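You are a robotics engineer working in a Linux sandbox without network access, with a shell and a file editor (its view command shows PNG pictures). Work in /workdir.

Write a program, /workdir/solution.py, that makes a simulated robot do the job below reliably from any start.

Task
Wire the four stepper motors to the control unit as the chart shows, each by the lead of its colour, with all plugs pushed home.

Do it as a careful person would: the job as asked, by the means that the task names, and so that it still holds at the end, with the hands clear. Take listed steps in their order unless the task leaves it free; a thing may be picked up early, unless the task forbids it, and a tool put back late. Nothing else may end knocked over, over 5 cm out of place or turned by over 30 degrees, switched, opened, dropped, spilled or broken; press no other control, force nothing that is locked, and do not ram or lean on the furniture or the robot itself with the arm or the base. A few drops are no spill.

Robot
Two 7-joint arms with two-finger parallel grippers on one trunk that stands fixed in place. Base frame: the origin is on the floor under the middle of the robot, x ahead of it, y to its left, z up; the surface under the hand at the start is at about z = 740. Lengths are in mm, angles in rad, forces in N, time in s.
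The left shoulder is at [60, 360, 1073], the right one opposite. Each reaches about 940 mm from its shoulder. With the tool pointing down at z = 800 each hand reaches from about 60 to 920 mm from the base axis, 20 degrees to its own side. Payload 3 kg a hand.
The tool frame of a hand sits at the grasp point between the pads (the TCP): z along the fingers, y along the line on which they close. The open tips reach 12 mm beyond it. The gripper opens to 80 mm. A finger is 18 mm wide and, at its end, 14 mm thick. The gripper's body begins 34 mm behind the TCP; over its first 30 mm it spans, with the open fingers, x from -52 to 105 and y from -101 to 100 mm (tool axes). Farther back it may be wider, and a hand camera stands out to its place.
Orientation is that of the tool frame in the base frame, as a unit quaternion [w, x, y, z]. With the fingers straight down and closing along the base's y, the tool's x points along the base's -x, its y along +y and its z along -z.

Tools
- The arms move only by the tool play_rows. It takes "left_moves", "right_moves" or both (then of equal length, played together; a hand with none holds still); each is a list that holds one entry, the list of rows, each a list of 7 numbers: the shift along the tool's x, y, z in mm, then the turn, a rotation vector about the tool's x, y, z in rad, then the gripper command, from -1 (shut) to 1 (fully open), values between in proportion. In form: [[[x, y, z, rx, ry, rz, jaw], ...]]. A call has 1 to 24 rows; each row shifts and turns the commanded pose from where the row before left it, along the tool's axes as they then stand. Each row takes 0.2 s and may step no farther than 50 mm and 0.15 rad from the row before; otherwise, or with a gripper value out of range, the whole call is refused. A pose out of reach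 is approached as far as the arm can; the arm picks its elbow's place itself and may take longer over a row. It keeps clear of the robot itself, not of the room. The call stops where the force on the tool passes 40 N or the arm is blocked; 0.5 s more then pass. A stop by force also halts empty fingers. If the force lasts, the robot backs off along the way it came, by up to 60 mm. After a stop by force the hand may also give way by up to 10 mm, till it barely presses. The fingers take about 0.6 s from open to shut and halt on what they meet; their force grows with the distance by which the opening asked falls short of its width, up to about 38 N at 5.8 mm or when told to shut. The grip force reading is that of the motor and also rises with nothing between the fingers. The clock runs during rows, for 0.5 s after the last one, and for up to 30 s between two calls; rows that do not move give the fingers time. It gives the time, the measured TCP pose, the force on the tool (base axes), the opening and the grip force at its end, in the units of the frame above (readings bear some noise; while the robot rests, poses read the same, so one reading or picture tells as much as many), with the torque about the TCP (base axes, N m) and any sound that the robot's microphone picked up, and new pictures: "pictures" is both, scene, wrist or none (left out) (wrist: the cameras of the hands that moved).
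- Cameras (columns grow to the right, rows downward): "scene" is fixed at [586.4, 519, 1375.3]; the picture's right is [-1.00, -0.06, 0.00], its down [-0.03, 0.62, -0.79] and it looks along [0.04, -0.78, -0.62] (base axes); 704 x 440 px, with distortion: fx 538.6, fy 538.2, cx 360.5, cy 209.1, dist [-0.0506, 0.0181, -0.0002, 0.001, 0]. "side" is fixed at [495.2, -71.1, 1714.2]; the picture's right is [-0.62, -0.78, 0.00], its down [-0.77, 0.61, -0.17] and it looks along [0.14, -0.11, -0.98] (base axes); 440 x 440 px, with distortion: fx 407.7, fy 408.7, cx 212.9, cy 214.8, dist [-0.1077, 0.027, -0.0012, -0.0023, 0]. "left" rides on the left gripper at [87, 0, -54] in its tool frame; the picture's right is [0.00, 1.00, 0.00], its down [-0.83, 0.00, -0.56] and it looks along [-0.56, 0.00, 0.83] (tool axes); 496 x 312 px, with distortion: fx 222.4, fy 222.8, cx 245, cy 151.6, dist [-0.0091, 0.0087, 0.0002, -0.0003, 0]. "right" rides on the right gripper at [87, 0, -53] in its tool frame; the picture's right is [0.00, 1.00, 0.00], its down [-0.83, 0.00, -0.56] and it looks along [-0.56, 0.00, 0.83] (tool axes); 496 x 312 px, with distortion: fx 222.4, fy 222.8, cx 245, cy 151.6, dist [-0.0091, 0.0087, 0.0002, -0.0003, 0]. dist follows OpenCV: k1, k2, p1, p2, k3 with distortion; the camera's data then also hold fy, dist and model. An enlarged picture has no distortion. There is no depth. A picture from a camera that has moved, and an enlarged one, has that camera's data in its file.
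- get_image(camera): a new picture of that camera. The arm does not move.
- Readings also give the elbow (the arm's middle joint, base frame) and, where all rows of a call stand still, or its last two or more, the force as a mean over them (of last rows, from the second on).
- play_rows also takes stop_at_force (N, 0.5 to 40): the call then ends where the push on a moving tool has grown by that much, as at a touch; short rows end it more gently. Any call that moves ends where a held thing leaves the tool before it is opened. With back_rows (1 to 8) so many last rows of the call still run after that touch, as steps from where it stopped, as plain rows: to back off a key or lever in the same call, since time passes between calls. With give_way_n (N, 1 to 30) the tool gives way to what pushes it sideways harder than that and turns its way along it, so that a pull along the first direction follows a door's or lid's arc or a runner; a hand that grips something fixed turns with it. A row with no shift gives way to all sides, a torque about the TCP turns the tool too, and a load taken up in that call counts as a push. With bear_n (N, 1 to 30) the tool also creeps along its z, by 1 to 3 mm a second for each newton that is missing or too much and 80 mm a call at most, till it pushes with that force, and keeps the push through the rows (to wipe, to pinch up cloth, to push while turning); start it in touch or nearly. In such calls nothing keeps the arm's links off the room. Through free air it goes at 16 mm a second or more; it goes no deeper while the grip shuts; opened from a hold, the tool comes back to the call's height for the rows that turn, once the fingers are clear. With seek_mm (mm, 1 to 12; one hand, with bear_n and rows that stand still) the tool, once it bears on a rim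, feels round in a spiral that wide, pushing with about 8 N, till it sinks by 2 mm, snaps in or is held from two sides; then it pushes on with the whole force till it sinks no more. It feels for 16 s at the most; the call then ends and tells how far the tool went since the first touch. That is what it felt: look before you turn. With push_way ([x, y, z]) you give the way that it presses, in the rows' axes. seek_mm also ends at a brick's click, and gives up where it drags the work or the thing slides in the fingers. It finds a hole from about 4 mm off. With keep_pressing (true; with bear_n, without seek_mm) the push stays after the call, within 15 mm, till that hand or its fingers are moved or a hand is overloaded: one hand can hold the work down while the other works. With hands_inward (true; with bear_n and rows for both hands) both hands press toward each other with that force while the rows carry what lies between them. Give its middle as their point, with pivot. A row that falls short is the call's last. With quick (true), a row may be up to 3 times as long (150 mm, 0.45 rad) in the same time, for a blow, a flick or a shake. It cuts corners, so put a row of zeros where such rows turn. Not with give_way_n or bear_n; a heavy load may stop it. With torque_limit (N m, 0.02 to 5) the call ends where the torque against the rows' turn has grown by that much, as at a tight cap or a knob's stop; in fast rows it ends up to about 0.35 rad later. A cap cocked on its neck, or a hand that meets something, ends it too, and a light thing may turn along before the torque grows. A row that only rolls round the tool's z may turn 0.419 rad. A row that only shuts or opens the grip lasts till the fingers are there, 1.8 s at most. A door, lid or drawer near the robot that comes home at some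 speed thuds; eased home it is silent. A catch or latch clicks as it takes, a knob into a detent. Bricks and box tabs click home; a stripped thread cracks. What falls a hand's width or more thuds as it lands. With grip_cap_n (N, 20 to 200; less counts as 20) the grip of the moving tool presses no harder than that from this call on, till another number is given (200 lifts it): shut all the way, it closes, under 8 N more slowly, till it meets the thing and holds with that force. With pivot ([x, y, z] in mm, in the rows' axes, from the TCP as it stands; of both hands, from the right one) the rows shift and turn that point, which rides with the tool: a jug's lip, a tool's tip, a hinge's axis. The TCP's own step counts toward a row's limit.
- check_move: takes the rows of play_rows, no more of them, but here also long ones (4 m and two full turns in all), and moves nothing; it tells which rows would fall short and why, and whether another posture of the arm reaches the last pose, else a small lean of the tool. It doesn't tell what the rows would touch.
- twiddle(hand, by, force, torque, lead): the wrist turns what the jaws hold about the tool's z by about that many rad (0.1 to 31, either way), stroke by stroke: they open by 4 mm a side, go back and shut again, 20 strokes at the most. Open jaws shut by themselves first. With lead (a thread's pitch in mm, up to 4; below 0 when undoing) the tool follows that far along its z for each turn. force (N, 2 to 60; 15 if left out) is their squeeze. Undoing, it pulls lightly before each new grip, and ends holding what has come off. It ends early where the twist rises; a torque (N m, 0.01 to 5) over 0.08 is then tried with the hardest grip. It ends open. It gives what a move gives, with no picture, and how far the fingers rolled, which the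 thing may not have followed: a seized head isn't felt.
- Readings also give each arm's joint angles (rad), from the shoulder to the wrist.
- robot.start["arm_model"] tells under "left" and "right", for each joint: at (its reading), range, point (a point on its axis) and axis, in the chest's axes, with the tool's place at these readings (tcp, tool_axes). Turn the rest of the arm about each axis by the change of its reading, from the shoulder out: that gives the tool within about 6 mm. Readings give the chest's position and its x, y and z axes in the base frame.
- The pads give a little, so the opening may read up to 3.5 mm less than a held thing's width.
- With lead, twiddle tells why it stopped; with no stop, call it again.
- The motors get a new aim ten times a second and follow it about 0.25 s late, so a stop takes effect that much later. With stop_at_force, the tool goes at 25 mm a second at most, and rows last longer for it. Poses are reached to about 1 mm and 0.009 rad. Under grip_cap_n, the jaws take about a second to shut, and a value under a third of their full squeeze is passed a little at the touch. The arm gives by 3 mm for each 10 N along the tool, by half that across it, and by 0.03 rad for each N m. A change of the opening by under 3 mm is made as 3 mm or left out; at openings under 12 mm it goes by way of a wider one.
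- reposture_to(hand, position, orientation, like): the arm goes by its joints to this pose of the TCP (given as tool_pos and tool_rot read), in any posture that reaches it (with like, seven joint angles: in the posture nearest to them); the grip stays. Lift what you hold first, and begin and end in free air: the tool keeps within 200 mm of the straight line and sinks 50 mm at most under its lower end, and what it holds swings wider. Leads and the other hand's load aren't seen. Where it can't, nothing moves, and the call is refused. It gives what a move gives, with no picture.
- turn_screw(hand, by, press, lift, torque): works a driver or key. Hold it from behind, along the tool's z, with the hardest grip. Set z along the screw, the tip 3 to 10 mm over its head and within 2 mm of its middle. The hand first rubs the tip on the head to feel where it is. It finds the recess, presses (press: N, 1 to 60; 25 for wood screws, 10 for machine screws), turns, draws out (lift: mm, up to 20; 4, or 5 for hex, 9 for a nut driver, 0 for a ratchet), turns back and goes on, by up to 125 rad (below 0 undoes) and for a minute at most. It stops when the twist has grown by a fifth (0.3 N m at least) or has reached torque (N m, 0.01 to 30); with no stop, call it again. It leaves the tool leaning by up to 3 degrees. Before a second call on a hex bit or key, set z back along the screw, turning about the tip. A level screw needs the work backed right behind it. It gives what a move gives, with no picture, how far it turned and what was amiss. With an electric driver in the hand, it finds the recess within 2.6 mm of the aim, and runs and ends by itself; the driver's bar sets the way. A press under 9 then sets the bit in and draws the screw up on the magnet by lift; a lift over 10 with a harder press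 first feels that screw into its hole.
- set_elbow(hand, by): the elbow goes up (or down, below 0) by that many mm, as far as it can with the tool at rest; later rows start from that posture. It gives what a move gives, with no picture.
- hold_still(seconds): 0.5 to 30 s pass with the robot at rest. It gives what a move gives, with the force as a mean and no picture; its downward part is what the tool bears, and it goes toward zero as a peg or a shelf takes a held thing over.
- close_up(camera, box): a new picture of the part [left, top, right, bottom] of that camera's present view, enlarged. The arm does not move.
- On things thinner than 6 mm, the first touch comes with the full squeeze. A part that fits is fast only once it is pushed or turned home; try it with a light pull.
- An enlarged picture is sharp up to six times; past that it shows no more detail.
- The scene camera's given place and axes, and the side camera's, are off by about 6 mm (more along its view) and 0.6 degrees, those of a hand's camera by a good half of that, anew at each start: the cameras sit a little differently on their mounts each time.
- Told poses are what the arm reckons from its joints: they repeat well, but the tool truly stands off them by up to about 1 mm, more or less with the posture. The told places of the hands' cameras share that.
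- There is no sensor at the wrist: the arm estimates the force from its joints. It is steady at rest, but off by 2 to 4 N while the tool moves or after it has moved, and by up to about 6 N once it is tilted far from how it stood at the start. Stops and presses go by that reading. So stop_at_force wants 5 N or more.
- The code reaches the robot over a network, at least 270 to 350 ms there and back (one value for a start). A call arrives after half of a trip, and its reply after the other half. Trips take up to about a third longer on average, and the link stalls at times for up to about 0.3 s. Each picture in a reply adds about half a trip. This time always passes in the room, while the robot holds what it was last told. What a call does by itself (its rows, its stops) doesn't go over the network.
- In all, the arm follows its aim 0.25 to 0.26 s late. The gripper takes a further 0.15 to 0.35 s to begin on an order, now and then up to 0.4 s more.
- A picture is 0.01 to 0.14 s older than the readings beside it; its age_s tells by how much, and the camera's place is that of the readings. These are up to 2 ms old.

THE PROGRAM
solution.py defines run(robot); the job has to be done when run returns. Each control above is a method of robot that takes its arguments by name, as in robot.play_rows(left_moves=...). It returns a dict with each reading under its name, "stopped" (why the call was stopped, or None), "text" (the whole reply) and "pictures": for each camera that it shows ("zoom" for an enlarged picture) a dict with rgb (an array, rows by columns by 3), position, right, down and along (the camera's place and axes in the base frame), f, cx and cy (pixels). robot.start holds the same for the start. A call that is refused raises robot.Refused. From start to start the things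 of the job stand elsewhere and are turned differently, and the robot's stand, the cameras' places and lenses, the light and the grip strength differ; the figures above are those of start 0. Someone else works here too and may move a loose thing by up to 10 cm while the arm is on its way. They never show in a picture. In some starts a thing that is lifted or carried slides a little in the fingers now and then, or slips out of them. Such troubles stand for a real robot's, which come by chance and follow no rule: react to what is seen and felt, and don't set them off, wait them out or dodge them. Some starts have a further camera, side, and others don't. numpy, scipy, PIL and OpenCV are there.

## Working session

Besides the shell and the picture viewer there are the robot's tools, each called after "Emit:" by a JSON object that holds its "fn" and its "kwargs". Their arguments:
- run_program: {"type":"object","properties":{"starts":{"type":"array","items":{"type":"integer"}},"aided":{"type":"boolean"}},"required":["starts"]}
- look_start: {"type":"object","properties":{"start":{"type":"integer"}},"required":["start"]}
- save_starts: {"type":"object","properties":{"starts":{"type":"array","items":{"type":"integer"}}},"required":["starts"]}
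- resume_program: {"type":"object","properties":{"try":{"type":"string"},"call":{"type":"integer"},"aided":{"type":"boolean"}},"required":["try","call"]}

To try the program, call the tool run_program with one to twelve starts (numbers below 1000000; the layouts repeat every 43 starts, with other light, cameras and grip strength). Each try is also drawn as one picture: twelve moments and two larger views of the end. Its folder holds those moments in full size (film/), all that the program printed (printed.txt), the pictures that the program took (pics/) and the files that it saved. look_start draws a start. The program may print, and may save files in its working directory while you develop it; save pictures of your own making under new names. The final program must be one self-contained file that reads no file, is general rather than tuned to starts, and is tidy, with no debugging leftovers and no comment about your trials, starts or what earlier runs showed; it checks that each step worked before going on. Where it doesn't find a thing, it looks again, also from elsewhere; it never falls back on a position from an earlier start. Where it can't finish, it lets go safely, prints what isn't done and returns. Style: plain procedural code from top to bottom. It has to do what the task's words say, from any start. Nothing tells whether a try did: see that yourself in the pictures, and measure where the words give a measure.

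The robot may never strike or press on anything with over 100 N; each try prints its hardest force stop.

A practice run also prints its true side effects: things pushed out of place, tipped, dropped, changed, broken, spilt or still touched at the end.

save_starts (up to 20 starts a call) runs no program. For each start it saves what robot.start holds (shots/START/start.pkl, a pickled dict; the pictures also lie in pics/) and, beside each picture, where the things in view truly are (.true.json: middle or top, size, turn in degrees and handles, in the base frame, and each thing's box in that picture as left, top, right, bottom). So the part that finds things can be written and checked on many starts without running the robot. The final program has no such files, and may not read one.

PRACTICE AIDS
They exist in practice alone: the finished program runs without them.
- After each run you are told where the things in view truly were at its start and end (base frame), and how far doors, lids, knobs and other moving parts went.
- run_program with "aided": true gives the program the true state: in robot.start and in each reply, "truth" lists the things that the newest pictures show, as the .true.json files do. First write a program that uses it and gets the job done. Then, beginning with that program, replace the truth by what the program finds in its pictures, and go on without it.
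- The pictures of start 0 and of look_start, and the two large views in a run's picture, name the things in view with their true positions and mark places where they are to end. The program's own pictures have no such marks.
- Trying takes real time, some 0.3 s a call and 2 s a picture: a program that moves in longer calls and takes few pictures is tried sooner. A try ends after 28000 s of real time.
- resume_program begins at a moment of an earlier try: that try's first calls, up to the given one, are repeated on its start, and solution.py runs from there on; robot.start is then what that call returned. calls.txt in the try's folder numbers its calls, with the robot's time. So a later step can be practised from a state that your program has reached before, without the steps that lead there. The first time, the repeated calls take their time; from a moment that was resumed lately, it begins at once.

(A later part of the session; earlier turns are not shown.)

```bash
cd /workdir && ls && wc -l src/*.py && cat dev_snag.py
```

```text
__pycache__
build.sh
col.py
dev.py
dev_chart.py
dev_dangle.py
dev_e.py
dev_haul.py
dev_ins.py
dev_jam.py
dev_snag.py
dev_survey.py
dev_v1.py
dev_v2.py
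dev_v3.py
dims.py
ed.py
final.py
fing.py
geo.py
lastpics.py
lg.py
lib.py
main.py
mk.py
mont.py
mont2.py
pics
pics_at.py
pushes.py
rod.py
rod2.py
rod3.py
runs
shots
show.py
solution.py
src
src_v1
src_v2
src_v3
src_v4
src_v5
src_v6
start0
t1.py
t10.py
t11.py
t12.py
t13.py
t2.py
t3.py
t4.py
t5.py
t6.py
t7.py
t8.py
t9.py
tall.py
tc.py
th.py
th2.py
tm.py
tmp
tr.py
tr2.py
tr3.py
ts.py
zooms.py
   44 src/1_head.py
  135 src/2_geometry.py
  170 src/3_fitting.py
  203 src/4_robot.py
   75 src/5a_chart.py
  279 src/5b_survey.py
  129 src/6a_grasp.py
  222 src/6b_drag.py
   78 src/6c_plan.py
  306 src/7_handling.py
   15 src/8_log.py
   62 src/9_run.py
 1718 total

from numpy import array
CAL={'camera_error': {'left': array([ 4.13212151, -0.80332663, -1.20264713]), 'right': array([-1.43356168,  0.74873058,  1.39603944])}, 'grey': {'left': array([128., 140., 134.]), 'right': array([94., 97., 92.])}, 'rig': (array([782.84119814, -30.47179047, 740.80622003]), array([[ 9.99997927e-01,  2.03609421e-03, -1.22752038e-06],
       [-2.03609421e-03,  9.99997927e-01,  5.94525356e-07],
       [ 1.22872835e-06, -5.92024776e-07,  1.00000000e+00]]))}
def run(robot):
    robot.start['pictures']={h:robot.get_image(camera=h)['pictures'][h] for h in HANDS}
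    job=new_job(robot); job.update(CAL); hand='left'; aim_jaws(job,hand,opening(job,hand)); shot=lambda:(robot.get_image(camera=hand),robot.get_image(camera='scene'),log(show(job,tool_pose(job,hand)),opening(job,hand)))
    job['jaw'][hand]=-1.
    let_go(job,hand,16); shot(); withdraw(job,hand); look_from(job,{hand:(np.array([600,200,950.]),FINGERS_DOWN)}); log(job['readings']['left_joint angles'])
```

```bash
cd /workdir && cat src/7_handling.py src/9_run.py
```

```text
# ---------------------------------------------------------------- picking, dragging and plugging

PLUG_CORNERS = np.vstack([lattice((-26, 0), (-8, 8), (-6.5, 6.5)), [[NOSE_LENGTH, 0, 0]]])
MOUTH_CORNERS = lattice((0,), (-7, 7), (-5, 5))
PAD_MIDDLE = np.array([0., 0., 6.])
PAD_TOP = np.vstack([lattice(range(-5, 9), range(1, 9), (-5.7,)), lattice(range(-5, 9), (10.5,), (-7, -8.5))])


def see_plug(job, hand, colour, plug):
    """A loose plug's exact pose from close by, or None where it isn't there any more."""
    view = look_closely(job, hand, to_base(plug, PLUG_CORNERS), 9)
    fits = [fit_plug([view], colour, (plug[0], plug[1] @ turn("x", roll)), (3, 3, 2, 20, 10, 10), (5, 3, 2, 1, .5), .5)
            for roll in (0, 90)]
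    pose, body_share, _ = max(fits, key=lambda fit: 2 * fit[1] + fit[2])
    log('  see',['%.2f %.2f'%f[1:] for f in fits],show(job,pose))
    return upright(pose) if body_share > .5 else None


def see_cable(job, hand, colour, piece):
    """How far a piece of cable lies aside from where it is thought to be, or None where it isn't seen."""
    view = look_closely(job, hand, piece, 15)
    across = np.cross(UP, piece[-1] - piece[0])
    offsets = np.outer(np.arange(-9, 9.1, .5), across / np.linalg.norm(across))
    mask = blurred(colour_masks(view)[colour], pixels_per_mm(view, piece[0]))
    shows = sample(mask, project(view, piece + offsets[:, None])).mean(axis=1) - np.linalg.norm(offsets, axis=1) / 60
    log('  cable',offsets[shows.argmax()].round(1),round(shows.max(),2))
    return offsets[shows.argmax()] if shows.max() > .25 else None


def holds_plug(job, hand):
    return 14 < opening(job, hand) < 16.5


def see_held_plug(view, colour, held):
    """The pose of the held plug in tool axes, also if it has swivelled between the pads, or None."""
    fits = []
    for swivel in (0, -10, 10, -20, 20, -30, 30, -40, 40):
        guess = compose((PAD_MIDDLE, turn("y", swivel)), (held[0] - PAD_MIDDLE, held[1]))
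        fits.append(fit_plug([view], colour, compose(view["tool"], guess), (4, 1, 3, 4, 8, 4), (3, 2, 1, .6, .4), .5))
        if fits[-1][1] > .8:
            break
    pose, body_share, nose_share = max(fits, key=lambda fit: fit[1] + fit[2] / 6)
    held = compose(inverse(view["tool"]), pose)
    log('  held',held[0].round(1),Rotation.from_matrix(FINGERS_DOWN@held[1]).as_rotvec(degrees=True).round(1),round(body_share,2),round(nose_share,2))
    return held if body_share + nose_share / 6 > .6 else None


def see_socket(job, hand, colour, held, socket):
    """The held plug's pose in tool axes and the socket's pose, both from one picture; None for what isn't seen."""
    guess = socket_pose(job, socket)
    corners = to_base(compose(tool_pose(job, hand), held), PLUG_CORNERS), to_base(guess, MOUTH_CORNERS)
    view = look_closely(job, hand, np.vstack(corners), 4)
    pose, (share,) = fit_pose(guess, (1, 3, 3, .2, .2, .2),
                              lambda at, reach: rim_edges(view, at, reach, socket not in PORTS), (3.5, 2, 1, .5), .5)
    log('  socket',to_local(guess,pose[0]).round(1),round(share,2))
    return see_held_plug(view, colour, held), pose if share > .7 else None


def see_depth(job, hand, colour, mouth):
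    """How far the body of the plug in a socket is past the mouth, seen from over it, or None."""
    view = look_closely(job, hand, to_base(mouth, PLUG_CORNERS), 6)
    pose, body_share, _ = fit_plug([view], colour, mouth, (4, 1, .7, 3, 3, 3), (3, 2, 1, .5), .5)
    log('  seated',to_local(mouth,pose[0]).round(1),show(job,pose),round(body_share,2))
    return to_local(mouth, pose[0])[0] if body_share > .5 else None


def hover(job, hand, tool):
    """Bring an empty hand over a grasp, near enough for a close look. Returns whether nothing stopped it."""
    aim_jaws(job, hand, 44)
    return travel(job, hand, raised(tool, max(CLOSE_HEIGHT, tool[0][2] - TABLE_Z + 45)), CLEAR_HEIGHT, settle=2)


def come_down(job, hand, tool, width):
    """Lower the open fingers to a grasp, feeling the way at the end. Returns how far short they stay."""
    aim_jaws(job, hand, width)
    if (move(job, {hand: [raised(tool, CLOSE_HEIGHT), (tool[0] + 20 * UP, tool[1])]}, speed=70., settle=2)
            and move(job, {hand: [(tool[0] + 5 * UP, tool[1])]}, speed=12., stop_at_force=8)):
        move(job, {hand: [tool]}, speed=7., settle=1, stop_at_force=6)
    log('  down',(tool_pose(job,hand)[0]-tool[0]).round(1),force(job,hand),(job['readings']['stopped'] or '')[:60])
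    return tool_pose(job, hand)[0][2] - tool[0][2]


def snagged_side(job, hand):
    """The sign of the tool's y for the finger that a cable hangs on, or 0 if both are free."""
    tops = np.array([(PAD_TOP + [0, opening(job, hand) / 2, 0]) * [1, side, 1] for side in (-1, 1)])
    view = look_closely(job, hand, to_base(tool_pose(job, hand), np.vstack(tops)), 5)
    masks, pixels = colour_masks(view), project(view, to_base(view["tool"], tops))
    shares = sum(sample(np.float32(masks[colour]), pixels).mean(axis=1) for colour in LEADS)
    if shares.max() > 0: log('  SNAG',shares.round(2)) #DEV
    return (-1, 1)[shares.argmax()] if shares.max() > .04 else 0


def shed_cable(job, hand, side):
    """Away from the rig, roll the fingers outward till a cable slides off the one on this side, and come back."""
    start = tool_pose(job, hand)
    x, y, _ = to_local(job["rig"], start[0])
    place = to_base(job["rig"], [min(x, -120.), y, 110.])
    outward = turn("z", heading(place - SHOULDER[hand]))[:, 0]
    for yaw in sorted(range(-180, 180, 15), key=abs):
        level = place, turn("z", yaw) @ start[1]
        rolled = place, level[1] @ turn("x", -70 * side)
        if rolled[1][:, 2] @ outward > .5 and carry_margin(hand, start, level) > -10:
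            aim_jaws(job, hand, 56)
            move(job, {hand: [level, rolled]}, speed=60., settle=4)
            move(job, {hand: [level, start]}, speed=60., settle=2)
            return


def let_go(job, hand, width):
    """Open the fingers a little, take the hand straight up, and see that no cable has come along."""
    set_jaws(job, hand, width)
    rise(job, hand, CLOSE_HEIGHT)
    for _ in range(3):
        side = snagged_side(job, hand)
        if not side:
            return
        shed_cable(job, hand, side)


def put_down(job, hand):
    """Lay whatever the hand holds on the table, away from the rig."""
    place, rotation = tool_pose(job, hand)
    if opening(job, hand) > 1:
        x, y, height = to_local(job["rig"], place)
        clear = to_base(job["rig"], [np.clip(x, -170., -110.), y, height])
        move(job, {hand: [(clear, rotation), (np.append(clear[:2], TABLE_Z + 36), rotation)]}, speed=50.)
        move(job, {hand: [(np.append(clear[:2], TABLE_Z + 19), rotation)]}, speed=12., stop_at_force=6)
    let_go(job, hand, 26)


def tip_over(job, hand, plug):
    """Roll a plug that stands on its narrow side onto its wide one, with a finger, away from the rig."""
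    tool = np.append(body_middle(plug)[:2], TABLE_Z + 22), hand_rotation(heading(plug[1][:, 0]))
    way = tool[1][:, 1] * -np.sign(tool[1][:, 1] @ job["rig"][1][:, 0])
    if rig_clearance(job, tool, 23) > 2 and come_down(job, hand, tool, 23) < 3:
        move(job, {hand: [(tool[0] + aside * way + up * UP, tool[1])
                          for aside, up in ((5.5, 0), (10.5, 3.8), (16, 5.5), (23, 5.5))]}, speed=12.)
    log('  tipped')
    let_go(job, hand, 30)


def grip_plug(job, scene, step, socket):
    """Shut the fingers on a loose plug, fit for a socket if one is given. Returns the plug's pose, or None."""
    hand, end = step["hand"], step["end"]
    plug = see_plug(job, hand, end["colour"], end["plug"]) if hover(job, hand, step["tool"]) else None
    if plug is None:
        return None
    if plug[1][2, 2] < .6:
        tip_over(job, hand, plug)
        return None
    grip = best_grip(job, scene, end, faced(plug, step.get("backwards")), socket, [hand])
    if "tool" not in grip:
        log('  no grip')
        return None
    log('  grasp',round(grip['cost'],1),show(job,(grip['tool'][0],grip['tool'][1]@FINGERS_DOWN)))
    if come_down(job, hand, grip["tool"], grip["width"]) < 4:
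        set_jaws(job, hand, 0)
    log('  shut',opening(job,hand),job['readings'][hand+'_grasp_force'])
    if holds_plug(job, hand):
        return plug
    let_go(job, hand, grip["width"])
    return None


def pinch_cable(job, step):
    """Shut the fingers on a cable. Returns whether they hold it."""
    hand, tool = step["hand"], step["tool"]
    offset = see_cable(job, hand, step["colour"], step["piece"]) if hover(job, hand, tool) else None
    if offset is None:
        return False
    come_down(job, hand, (tool[0] + offset - .5 * UP, tool[1]), step["width"])
    set_jaws(job, hand, 0)
    log('  pinch',opening(job,hand))
    if .6 < opening(job, hand) < 5.5:
        return True
    let_go(job, hand, step["width"])
    return False


def ease_off(job, hand, start):
    """Go back towards where a drag began, off any cable that has come taut round the fingers."""
    place, rotation = tool_pose(job, hand)
    way = start[0] - place
    move(job, {hand: [(place + way * 45 / max(np.linalg.norm(way), 45.), rotation)]}, speed=40.)


def drag_clear(job, scene, step):
    """Take a lead by its cable or by a plug, draw it over the table and let go, with no cable round the fingers."""
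    hand, path, width = step["hand"], step["path"], step["width"]
    if not (pinch_cable(job, step) if "piece" in step else grip_plug(job, scene, step, None) is not None):
        return
    if not move(job, {hand: path}, speed=60., stop_at_force=9):
        log('  dragged',opening(job,hand),force(job,hand),job['readings']['stopped'])
        ease_off(job, hand, path[0])
    set_jaws(job, hand, width)
    if opening(job, hand) < width - 2.5:
        log('  JAM',opening(job,hand),width)
        set_jaws(job, hand, 0)
        ease_off(job, hand, path[0])
    let_go(job, hand, width)


def sighting_pose(job, socket, held, offset):
    """A tool pose from which the camera sees the socket over the held plug: the flatter its view, the lower."""
    return tool_for(socket_pose(job, socket), held, offset - 22 * max(0., held[1][2, 0] - .17) * UP)


def carry(job, step, plug):
    """Lift the gripped plug and bring it before its socket. Returns its pose in tool axes, or None."""
    hand, colour, socket = step["hand"], step["colour"], step["socket"]
    tool = tool_pose(job, hand)
    held = held_pose(tool, plug)
    away = tool[0] - 16 * in_mouth(job, plug, socket) * job["rig"][1][:, 0], tool[1]
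    if not move(job, {hand: [away, raised(away, CLOSE_HEIGHT)]}, speed=60., settle=1) or not holds_plug(job, hand):
        return None
    view = look_closely(job, hand, to_base(compose(tool_pose(job, hand), held), PLUG_CORNERS), 6)
    held = see_held_plug(view, colour, held)
    if held is None:
        return None
    goal = sighting_pose(job, socket, held, SIGHTING_OFFSETS[0])
    return held if travel(job, hand, goal, CLOSE_HEIGHT, speed=110., settle=3) else None


def push_along(job, hand, held, distance, **options):
    """Move the held plug slowly along its nose. Returns whether nothing stopped it."""
    count = int(abs(distance) / 1.5) + 1
    row = [*(held[1][:, 0] * distance / count).tolist(), 0., 0., 0., job["jaw"][hand]]
    return play(job, {hand: [row] * count + still_rows(job, hand, 1)}, **options)


def depth_in(job, hand, held, mouth):
    return to_local(mouth, compose(tool_pose(job, hand), held)[0])[0]


def push_home(job, hand, held, mouth):
    """Feed the nose into the mouth and push till the plug snaps in, then ease off. Returns whether it did."""
    for depth, speed in ((-17, 25.), (-12.5, 8.)):
        move(job, {hand: [tool_for(mouth, held, [depth, 0, 0])]}, speed, settle=3)
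    pre=to_local(mouth, compose(tool_pose(job, hand), held)[0]).round(1) #DEV
    free = push_along(job, hand, held, 5.5, stop_at_force=10)
    log('  enter',pre,free,round(depth_in(job, hand, held, mouth),1),force(job,hand))
    if not free and depth_in(job, hand, held, mouth) < -8.5:
        play(job, {hand: still_rows(job, hand, 2)}, bear_n=10, seek_mm=3, push_way=held[1][:, 0].tolist())
        log('  seek',to_local(mouth, compose(tool_pose(job, hand), held)[0]).round(1),job['readings']['text'][-200:])
        if "snap" in job["readings"]["text"] or depth_in(job, hand, held, mouth) < -8.5:
            return "snap" in job["readings"]["text"]
    aim = depth_in(job, hand, held, mouth)
    for goal in (4., 7., 10.):
        free = push_along(job, hand, held, goal - aim)
        snapped, aim = "snap" in job["readings"]["text"], goal
        log('  push',goal,free,snapped,to_local(mouth, compose(tool_pose(job, hand), held)[0]).round(1),force(job,hand))
        if snapped or not free:
            break
    if free:
        push_along(job, hand, held, min(0., depth_in(job, hand, held, mouth) + .7 - aim))
    return snapped


def can_seat(job, hand, held, socket):
    """Whether the hand gets the plug into its socket as it holds it now."""
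    seated = tool_for(socket_pose(job, socket), held, [0, 0, 0])
    return holds_plug(job, hand) and reach_margin(hand, seated) > -3 and rig_clearance(job, seated, 22) > 0


def plug_in(job, scene, step):
    """Take a loose plug to its socket, push it home and let go."""
    hand, colour, socket = step["hand"], step["colour"], step["socket"]
    plug = grip_plug(job, scene, step, socket)
    if plug is None:
        return
    held = carry(job, step, plug)
    for offset in SIGHTING_OFFSETS:
        if held is None or not can_seat(job, hand, held, socket):
            break
        sighting = sighting_pose(job, socket, held, offset)
        if np.linalg.norm(sighting[0] - tool_pose(job, hand)[0]) > 3:
            move(job, {hand: [sighting]}, speed=25., settle=3)
        before, (held, mouth) = held, see_socket(job, hand, colour, held, socket)
        steady = held is not None and angle_between(before[1], held[1]) <= 4
        if mouth is None or not steady or not can_seat(job, hand, held, socket):
            continue
        if push_home(job, hand, held, mouth):
            let_go(job, hand, 26)
            depth = see_depth(job, hand, colour, mouth)
            if depth is None or depth > -4.5:
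                job["plugged"][socket] = {"colour": colour, "hand": hand, "from": tool_pose(job, hand),
                                          "mouth": mouth, "depth": depth}
            return
        push_along(job, hand, held, -18 - depth_in(job, hand, held, mouth))
    log('  put down',opening(job,hand))
    put_down(job, hand)


def check_seated(job):
    """Look once more at each plug that was pushed home, and strike off any that has come out since."""
    for socket, seat in sorted(job["plugged"].items(), key=lambda item: (item[1]["hand"], item[0])):
        hand = seat["hand"]
        clear_for(job, hand)
        aim_jaws(job, hand, 26)
        if seat["depth"] is not None and travel(job, hand, seat["from"], CLEAR_HEIGHT, settle=2):
            depth = see_depth(job, hand, seat["colour"], seat["mouth"])
            log('  recheck',socket,round(seat['depth'],1),depth and round(depth,1))
            if depth is None or depth < min(seat["depth"] - 2, -1.2):
                del job["plugged"][socket]


# ---------------------------------------------------------------- the job

def all_plugged(job):
    return len(job["plugged"]) == 2 * len(LEADS)


def take_step(job, scene, step):
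    """Carry out a step, and end with an empty hand also if the robot refuses a move on the way."""
    hand = step["hand"]
    log('DO','drag' if 'path' in step else 'plug',step['colour'],NAME.get(step.get('socket'),'HAUL'),hand,round(step['cost'],1),step.get('log',''))
    clear_for(job, hand)
    try:
        if "path" in step:
            drag_clear(job, scene, step)
        else:
            plug_in(job, scene, step)
    except job["robot"].Refused as refusal:
        print(f"A move was refused: {refusal}")
        if job["jaw"][hand] == -1:
            put_down(job, hand)
    job["tried"].append(step["tool"][0])


def wire_up(job):
    """Survey the table and take the best step, over and over, till all plugs are home or nothing helps."""
    idle = 0
    for _ in range(MOST_STEPS):
        scene = survey(job)
        dump(job,'s%02d'%_,scene); log('==',_,'t',job['readings']['t'],*[NAME[s] for s in job['plugged']]) #DEV
        step = choose_step(job, scene)
        idle = 0 if step else idle + 1
        if step:
            take_step(job, scene, step)
        if all_plugged(job):
            check_seated(job)
        if all_plugged(job) or idle == MOST_IDLE_SURVEYS:
            return


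def report(job):
    """Print what isn't done."""
    if "wiring" not in job:
        print("Not done: no lead is plugged in, as the rig or its chart could not be made out.")
        return
    for colour in LEADS:
        for socket in free_sockets(job, colour):
            print(f"Not done: the {colour} lead is not plugged into its {'port' if socket in PORTS else 'motor'}.")
    if all_plugged(job):
        print("All four motors are wired, with all plugs pushed home.")


def run(robot):
    job = new_job(robot)
    try:
        if find_cameras_and_rig(job) and read_wiring(job):
            wire_up(job)
    except robot.Refused as refusal:
        print(f"A move was refused: {refusal}")
    for hand in HANDS:
        with contextlib.suppress(robot.Refused):
            park(job, hand)
    report(job)
```

```bash
cd /workdir && cat src/1_head.py src/2_geometry.py src/3_fitting.py
```

```text
"""Wire four stepper motors to a control unit, one coloured lead each.

Lengths are in mm. A pose is a pair (position, rotation matrix) in the base frame.
Rig axes: the origin is on the table under the middle of the control unit's face, x goes into the
sockets, y to the robot's left, z up. Plug axes: the origin is where the nose leaves the body,
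x goes along the nose, y across the wide side. A socket goes by its y in rig axes.
"""
import contextlib
import itertools

import cv2
import numpy as np
from scipy import ndimage
from scipy.optimize import linear_sum_assignment
from scipy.spatial.transform import Rotation

HANDS = ("left", "right")
SIDE = {"left": 1, "right": -1}
SHOULDER = {hand: np.array([60., 360. * SIDE[hand], 1073.]) for hand in HANDS}
HUES = {"red": 2, "green": 138, "blue": 221, "yellow": 47, "teal": 193}
CHROMA = {"red": (1, -.5, -.5), "green": (-.5, 1, -.5), "blue": (-.5, -.5, 1), "yellow": (.5, .5, -1),
          "teal": (-1, .5, .5)}
LEADS = ("red", "green", "blue", "yellow")
UP = np.array([0., 0., 1.])
FINGERS_DOWN = np.diag([-1., 1., -1.])

TABLE_Z = 740.
PORTS = (66., 22., -22., -66.)
MOTORS = (220., 150., -150., -220.)
SOCKET_Z = 40.
RIM_SIZE, RIM_WIDTH = (13.65, 9.85), .7
UNIT_BOX = ((0., -97., 11.), (60.5, 97., 67.5))
BODY_BOX = ((-26., -8., -6.5), (0., 8., 6.5))
NOSE_LENGTH = 10.1
TAIL_END = (-35., 0., 0.)
CABLE_STEP, CABLE_STEPS = 6., 64

MOST_STEPS, MOST_IDLE_SURVEYS = 40, 3
CLOSE_HEIGHT, CLEAR_HEIGHT = 80., 130.
SIGHTING_OFFSETS = ((-24, 0, -7), (-28, 0, -11), (-22, 0, -7), (-26, 0, -13), (-24, 0, -9))
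SURVEY_STOPS = (((-170, 90, 200, -6), (-170, -90, 200, -6), (-75, 0, 175, -18)),
                ((-230, -130, 150, 10), (-230, 0, 150, 10), (-230, 130, 150, 10)))


# ---------------------------------------------------------------- geometry

def turn(axis, degrees):
    return Rotation.from_euler(axis, degrees, degrees=True).as_matrix()


def hand_rotation(yaw, tilt=0., roll=0.):
    """Fingers down, with the camera looking along yaw; a positive tilt points the fingers forward."""
    return turn("z", yaw) @ turn("x", roll) @ turn("y", -tilt) @ FINGERS_DOWN


def heading(direction):
    return np.degrees(np.arctan2(direction[1], direction[0]))


def wrap(degrees):
    return (degrees + 180) % 360 - 180


def angle_between(first, second):
    return np.degrees(Rotation.from_matrix(first.T @ second).magnitude())


def to_base(pose, points):
    return pose[0] + np.asarray(points, float) @ pose[1].T


def to_local(pose, points):
    return (np.asarray(points, float) - pose[0]) @ pose[1]


def compose(first, second):
    return to_base(first, second[0]), first[1] @ second[1]


def inverse(pose):
    return -pose[1].T @ pose[0], pose[1].T


def distances(points, others):
    """For each point, how far the nearest of the others is."""
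    gaps = np.reshape(points, (-1, 1, 3)) - np.reshape(others, (-1, 3))
    return np.linalg.norm(gaps, axis=2).min(axis=1, initial=np.inf)


def nearest(point, others):
    return distances(point, others)[0]


def resampled(line, count):
    """So many points, evenly spaced along a line of points."""
    along = np.r_[0, np.cumsum(np.linalg.norm(np.diff(line, axis=0), axis=1))]
    return np.column_stack([np.interp(np.linspace(0, along[-1], count), along, column) for column in line.T])


def lattice(*axes):
    return np.stack(np.meshgrid(*axes, indexing="ij"), -1).reshape(-1, len(axes)).astype(float)


def rounded_box(box, radius):
    """Points whose convex hull is a box with rounded edges."""
    low, high = np.array(box[0]) + radius, np.array(box[1]) - radius
    ways = lattice((0, 1), (0, 1), (0, 1))[1:]
    ways /= np.linalg.norm(ways, axis=1, keepdims=True)
    return np.vstack([np.where(signs > 0, high, low) + radius * ways * signs
                      for signs in lattice((-1, 1), (-1, 1), (-1, 1))])


BODY = rounded_box(BODY_BOX, 1.1)
NOSE = np.vstack([lattice((0, NOSE_LENGTH - 1.5), (-5.9, 5.9), (-4.07, 4.07)),
                  lattice((NOSE_LENGTH,), (-5., 5.), (-3.17, 3.17))])
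TAIL = np.vstack([lattice((-26,), (-4, 4), (-4, 4)), lattice((-35,), (-3, 3), (-3, 3))])
UNIT = rounded_box(UNIT_BOX, 2.)


# ---------------------------------------------------------------- pictures

def camera_pose(view):
    return np.asarray(view["position"], float), np.column_stack([view["right"], view["down"], view["along"]])


def project(view, points):
    local = to_local(camera_pose(view), points)
    depth = np.maximum(local[..., 2], 1.)
    x, y = local[..., 0] / depth, local[..., 1] / depth
    if "dist" in view:
        k1, k2, p1, p2, k3 = view["dist"]
        r = np.minimum(x * x + y * y, 4.)
        gain = 1 + r * (k1 + r * (k2 + r * k3))
        x, y = (x * gain + 2 * p1 * x * y + p2 * (r + 2 * x * x),
                y * gain + 2 * p2 * x * y + p1 * (r + 2 * y * y))
    return np.stack([view["cx"] + view["f"] * x, view["cy"] + view.get("fy", view["f"]) * y], -1)


def pixels_per_mm(view, point):
    return view["f"] / max((point - view["position"]) @ view["along"], 1.)


def in_picture(view, pixels, margin=0.):
    height, width = view["rgb"].shape[:2]
    return np.all((pixels >= margin) & (pixels <= np.array([width, height]) - 1 - margin), axis=-1)


def sample(image, pixels):
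    return ndimage.map_coordinates(image, [pixels[..., 1], pixels[..., 0]], order=1, mode="nearest")


def table_grey(view):
    """The colour of the table, taken as the median of the picture's unsaturated middle tones."""
    pixels = view["rgb"][:view["rgb"].shape[0] * 2 // 3:2, ::2].reshape(-1, 3).astype(float)
    plain = pixels[(np.ptp(pixels, axis=1) < .3 * pixels.max(axis=1)) & (pixels.max(axis=1) > 30)]
    return np.median(plain, axis=0) if len(plain) else np.full(3, 90.)


def balanced(view):
    """The picture with the table's grey as one."""
    return (view["rgb"] / view["grey"]).astype(np.float32)


def blurred(image, sigma):
    return cv2.GaussianBlur(np.float32(image), (0, 0), sigma)


def hsv(view, sigma):
    return cv2.split(cv2.cvtColor(blurred(balanced(view), sigma), cv2.COLOR_RGB2HSV))


def colour_masks(view):
    hue, saturation, value = hsv(view, .6)
    masks = {name: (abs(wrap(hue - centre)) < (20 if name == "green" else 11)) & (value > .3)
             & (saturation > {"yellow": .58, "red": .42}.get(name, .36)) for name, centre in HUES.items()}
    masks["white"] = (saturation < .25) & (value > 1.3)
    return masks


# ---------------------------------------------------------------- fitting shapes to edges

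def outline(view, pose, shape, spacing):
    """Points of a convex shape that lie on its outline in a picture, their normals there, and the outline."""
    pixels = project(view, to_base(pose, shape))
    hull = cv2.convexHull(pixels.astype(np.float32), returnPoints=False)[:, 0]
    points, normals = [np.zeros((0, 3))], [np.zeros((0, 2))]
    for a, b in zip(hull, np.roll(hull, -1)):
        side = pixels[b] - pixels[a]
        length = np.linalg.norm(side)
        count = min(int(length / spacing), 40)
        if count:
            normal = np.array([side[1], -side[0]]) / length
            points.append(shape[a] + np.outer((np.arange(count) + .5) / count, shape[b] - shape[a]))
            normals.append(np.tile(normal * np.sign(normal @ (pixels[a] - pixels.mean(axis=0))), (count, 1)))
    return np.vstack(points), np.vstack(normals), pixels[hull].astype(np.float32)


def depth_inside(polygon, pixels):
    return np.array([cv2.pointPolygonTest(polygon, (float(u), float(v)), True) for u, v in pixels])


def slopes(image, pixels, normals, reach):
    """How fast the image rises along each normal, in steps of a quarter pixel, and those steps."""
    steps = np.arange(-round(4 * reach), round(4 * reach) + 1) / 4
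    line = pixels[:, None] + steps[:, None] * normals[:, None]
    tangents = (normals @ [[0, 1], [-1, 0]])[:, None]
    profile = np.mean([sample(image, line + k * tangents) for k in (-1.5, -.5, .5, 1.5)], axis=0)
    return 4 * ndimage.gaussian_filter1d(profile, 2.5, axis=1, order=1, mode="nearest"), steps


def matches(view, points, pixels, normals, response, steps, least):
    """For each point, the pixel along its normal where the response peaks, and whether that is an edge."""
    peak = (response * (1 - .3 * (steps / steps[-1]) ** 2)).argmax(axis=1)
    found = (response[np.arange(len(peak)), peak] > least) & (peak > 0) & (peak < len(steps) - 1)
    return view, points, normals, pixels + steps[peak, None] * normals, found


def falling_edges(view, pose, points, normals, image, reach, least):
    pixels = project(view, to_base(pose, points))
    seen = in_picture(view, pixels, 2)
    rise, steps = slopes(image, pixels[seen], normals[seen], max(2., reach * pixels_per_mm(view, pose[0])))
    return matches(view, points[seen], pixels[seen], normals[seen], -rise, steps, least)


def plug_edges(view, pose, reach, colour):
    """Edge matches for a plug's coloured body and for its white nose."""
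    image = balanced(view)
    spacing = max(2., .7 * pixels_per_mm(view, pose[0]))
    body, nose, tail = (outline(view, pose, shape, spacing) for shape in (BODY, NOSE, TAIL))
    eye = to_local(pose, view["position"])[0]
    covers = ([nose[2]] if eye > 0 else [tail[2]] if eye < -26 else []), [body[2]]
    channels = image @ CHROMA[colour], image.min(axis=2)
    found = []
    for (points, normals, _), polygons, channel in zip((body, nose), covers, channels):
        free = np.ones(len(points), bool)
        for polygon in polygons:
            free &= depth_inside(polygon, project(view, to_base(pose, points))) < -.6 * spacing
        found.append(falling_edges(view, pose, points[free], normals[free], channel, reach, .035))
    return found


def unit_edges(view, pose, reach):
    points, normals, _ = outline(view, pose, UNIT, 3.)
    return [falling_edges(view, pose, points, normals, balanced(view) @ CHROMA["teal"], reach, .03)]


def rim_outline(view, pose):
    """Points on the middle line of a socket's rim, side by side, and their normals in the picture."""
    half = np.array([0, *RIM_SIZE]) / 2
    outward = np.repeat([[0, 1, 0], [0, -1, 0], [0, 0, 1], [0, 0, -1]], 12, axis=0)
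    along = np.cross(outward, [1, 0, 0])
    points = (outward + along * np.tile(np.linspace(-.8, .8, 12), 4)[:, None]) * half
    pixels = project(view, to_base(pose, points))
    normals = (project(view, to_base(pose, points + along)) - pixels) @ [[0, 1], [-1, 0]]
    normals *= np.sign(np.sum(normals * (pixels - pixels.mean(axis=0)), axis=1, keepdims=True))
    return points, pixels, normals / np.linalg.norm(normals, axis=1, keepdims=True)


def rim_edges(view, pose, reach, white_face):
    """Edge matches for a socket's grey rim, between the dark hole and the face around it."""
    points, pixels, normals = rim_outline(view, pose)
    scale = pixels_per_mm(view, pose[0])
    image = np.log(balanced(view)[..., 0] + .15)
    inner, steps = slopes(image, pixels - normals * scale * RIM_WIDTH / 2, normals, reach * scale)
    outer, _ = slopes(image, pixels + normals * scale * RIM_WIDTH / 2, normals, reach * scale)
    response = np.sqrt(np.maximum(inner, 0) * np.maximum(outer if white_face else -outer, 0))
    return [matches(view, points, pixels, normals, response, steps, .04)]


def shifted(pose, change):
    return compose(pose, (change[:3], Rotation.from_rotvec(change[3:]).as_matrix()))


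def misfit(pose, edges):
    return np.concatenate([np.sum((project(view, to_base(pose, points)) - pixels) * normals, axis=1)
                           for view, points, normals, pixels, _ in edges])


def fit_pose(guess, spread, find_edges, reaches, noise=.4):
    """Move a shape from its guessed pose till it fits the edges that are found within shrinking reaches.

    spread is how far the guess may be off, in mm and degrees, along and about the shape's axes. Returns
    the pose and, for each set of edges, the share of its points that fit.
    """
    stiffness = 1 / np.concatenate([spread[:3], np.radians(spread[3:])]) ** 2
    nudges = np.diag([1e-2] * 3 + [1e-3] * 3)
    change = np.zeros(6)
    for reach in reaches:
        edges = find_edges(shifted(guess, change), reach)
        found = np.concatenate([edge[4] for edge in edges])
        wide = max(noise, .3 * reach * pixels_per_mm(edges[0][0], guess[0]))
        for scale in np.geomspace(wide, max(noise, wide / 4), 4):
            errors = misfit(shifted(guess, change), edges)
            jacobian = np.column_stack([(misfit(shifted(guess, change + nudge), edges) - errors) / nudge.sum()
                                        for nudge in nudges])
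            weights = found / (scale ** 2 + errors ** 2) / 4
            change -= np.linalg.solve(jacobian.T @ (jacobian * weights[:, None]) + np.diag(stiffness),
                                      jacobian.T @ (errors * weights) + stiffness * change)
    pose = shifted(guess, change)
    return pose, [np.sum(edge[4] & (abs(misfit(pose, [edge])) < 2.5 * noise)) / max(len(edge[4]), 1) for edge in edges]


def camera_error(view, width):
    """How far a hand's camera sits off its told place, in tool axes, from where it sees the pads' borders."""
    steps = np.linspace(0, 1, 10)[:, None]
    borders = [np.array(start) + steps * np.subtract(end, start) + [0, width / 2, 0]
               for start, end in (((9, 9.4, 9), (9, 9.55, -3.7)), ((6.5, 8.3, -5.7), (-7, 8.3, -5.7)))]
    points = np.array([border * [1, side, 1] for border in borders for side in (-1, 1)])
    pixels = project(view, to_base(view["tool"], points))
    normals = (pixels[:, -1] - pixels[:, 0]) @ [[0, 1], [-1, 0]]
    normals *= np.sign(normals[:, :1]) * [[1], [-1], [1], [-1]] / np.linalg.norm(normals, axis=1, keepdims=True)
    normals = np.broadcast_to(normals[:, None], pixels.shape)
    darkness = -np.log(view["rgb"].mean(axis=2) + 15)
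    across = np.arange(-13, 13.1, .75)
    errors = lattice(across, across, np.arange(-30, 30.1, 1.5)) @ camera_pose(view)[1].T @ view["tool"][1]
    pixels = project(view, to_base(view["tool"], points - errors[:, None, None]))
    contrast = sample(darkness, pixels + 2.5 * normals) - sample(darkness, pixels - 2.5 * normals)
    scores = np.minimum(contrast, .5).mean(axis=2).min(axis=1) + contrast.mean(axis=(1, 2)) / 3
    guess = shifted(view["tool"], np.r_[-errors[scores.argmax()], 0, 0, 0])
    pose, shares = fit_pose(guess, (3, 3, 3, .01, .01, .01), lambda at, reach: [
        falling_edges(view, at, border, -normal, darkness, reach, .08) for border, normal in zip(points, normals)],
        (2, 1.5, 1))
    return -to_local(view["tool"], pose[0]) if min(shares) > .75 else None


def refit_rig(views, guess, reaches):
    pose, shares = fit_pose(guess, (10, 10, 1, .01, .01, 4), lambda at, reach: [
        edge for view in views for edge in unit_edges(view, at, reach)], reaches, noise=.8)
    return pose if max(shares) > .6 else None


def find_rig(views):
    """The rig's pose, from the outline of the teal control unit, or None."""
    inside = lattice((8, 54), np.linspace(-90, 90, 7), (67,)), lattice((0,), np.linspace(-88, 88, 5), (19,))
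    around = np.vstack([lattice((72,), np.linspace(-90, 90, 5), (67,)), lattice((-8,), np.linspace(-90, 90, 5), (7,)),
                        lattice((15, 45), (-115, 115), (67,))])
    points = np.vstack([*inside, around])
    signs = np.r_[np.ones(len(points) - len(around)), -np.ones(len(around))]
    places = lattice(np.arange(620, 940, 6), np.arange(-350, 300, 6), (TABLE_Z,))
    masks = [blurred(colour_masks(view)["teal"], 2) for view in views]
    best = 0., None
    for yaw in range(-24, 25, 4):
        spots = places[:, None] + points @ turn("z", yaw).T
        scores = sum(sample(mask, project(view, spots)) for view, mask in zip(views, masks)) @ signs
        if scores.max() > best[0]:
            best = scores.max(), (places[scores.argmax()], turn("z", yaw))
    return None if best[1] is None else refit_rig(views, best[1], (9, 6, 4, 3, 2))
```

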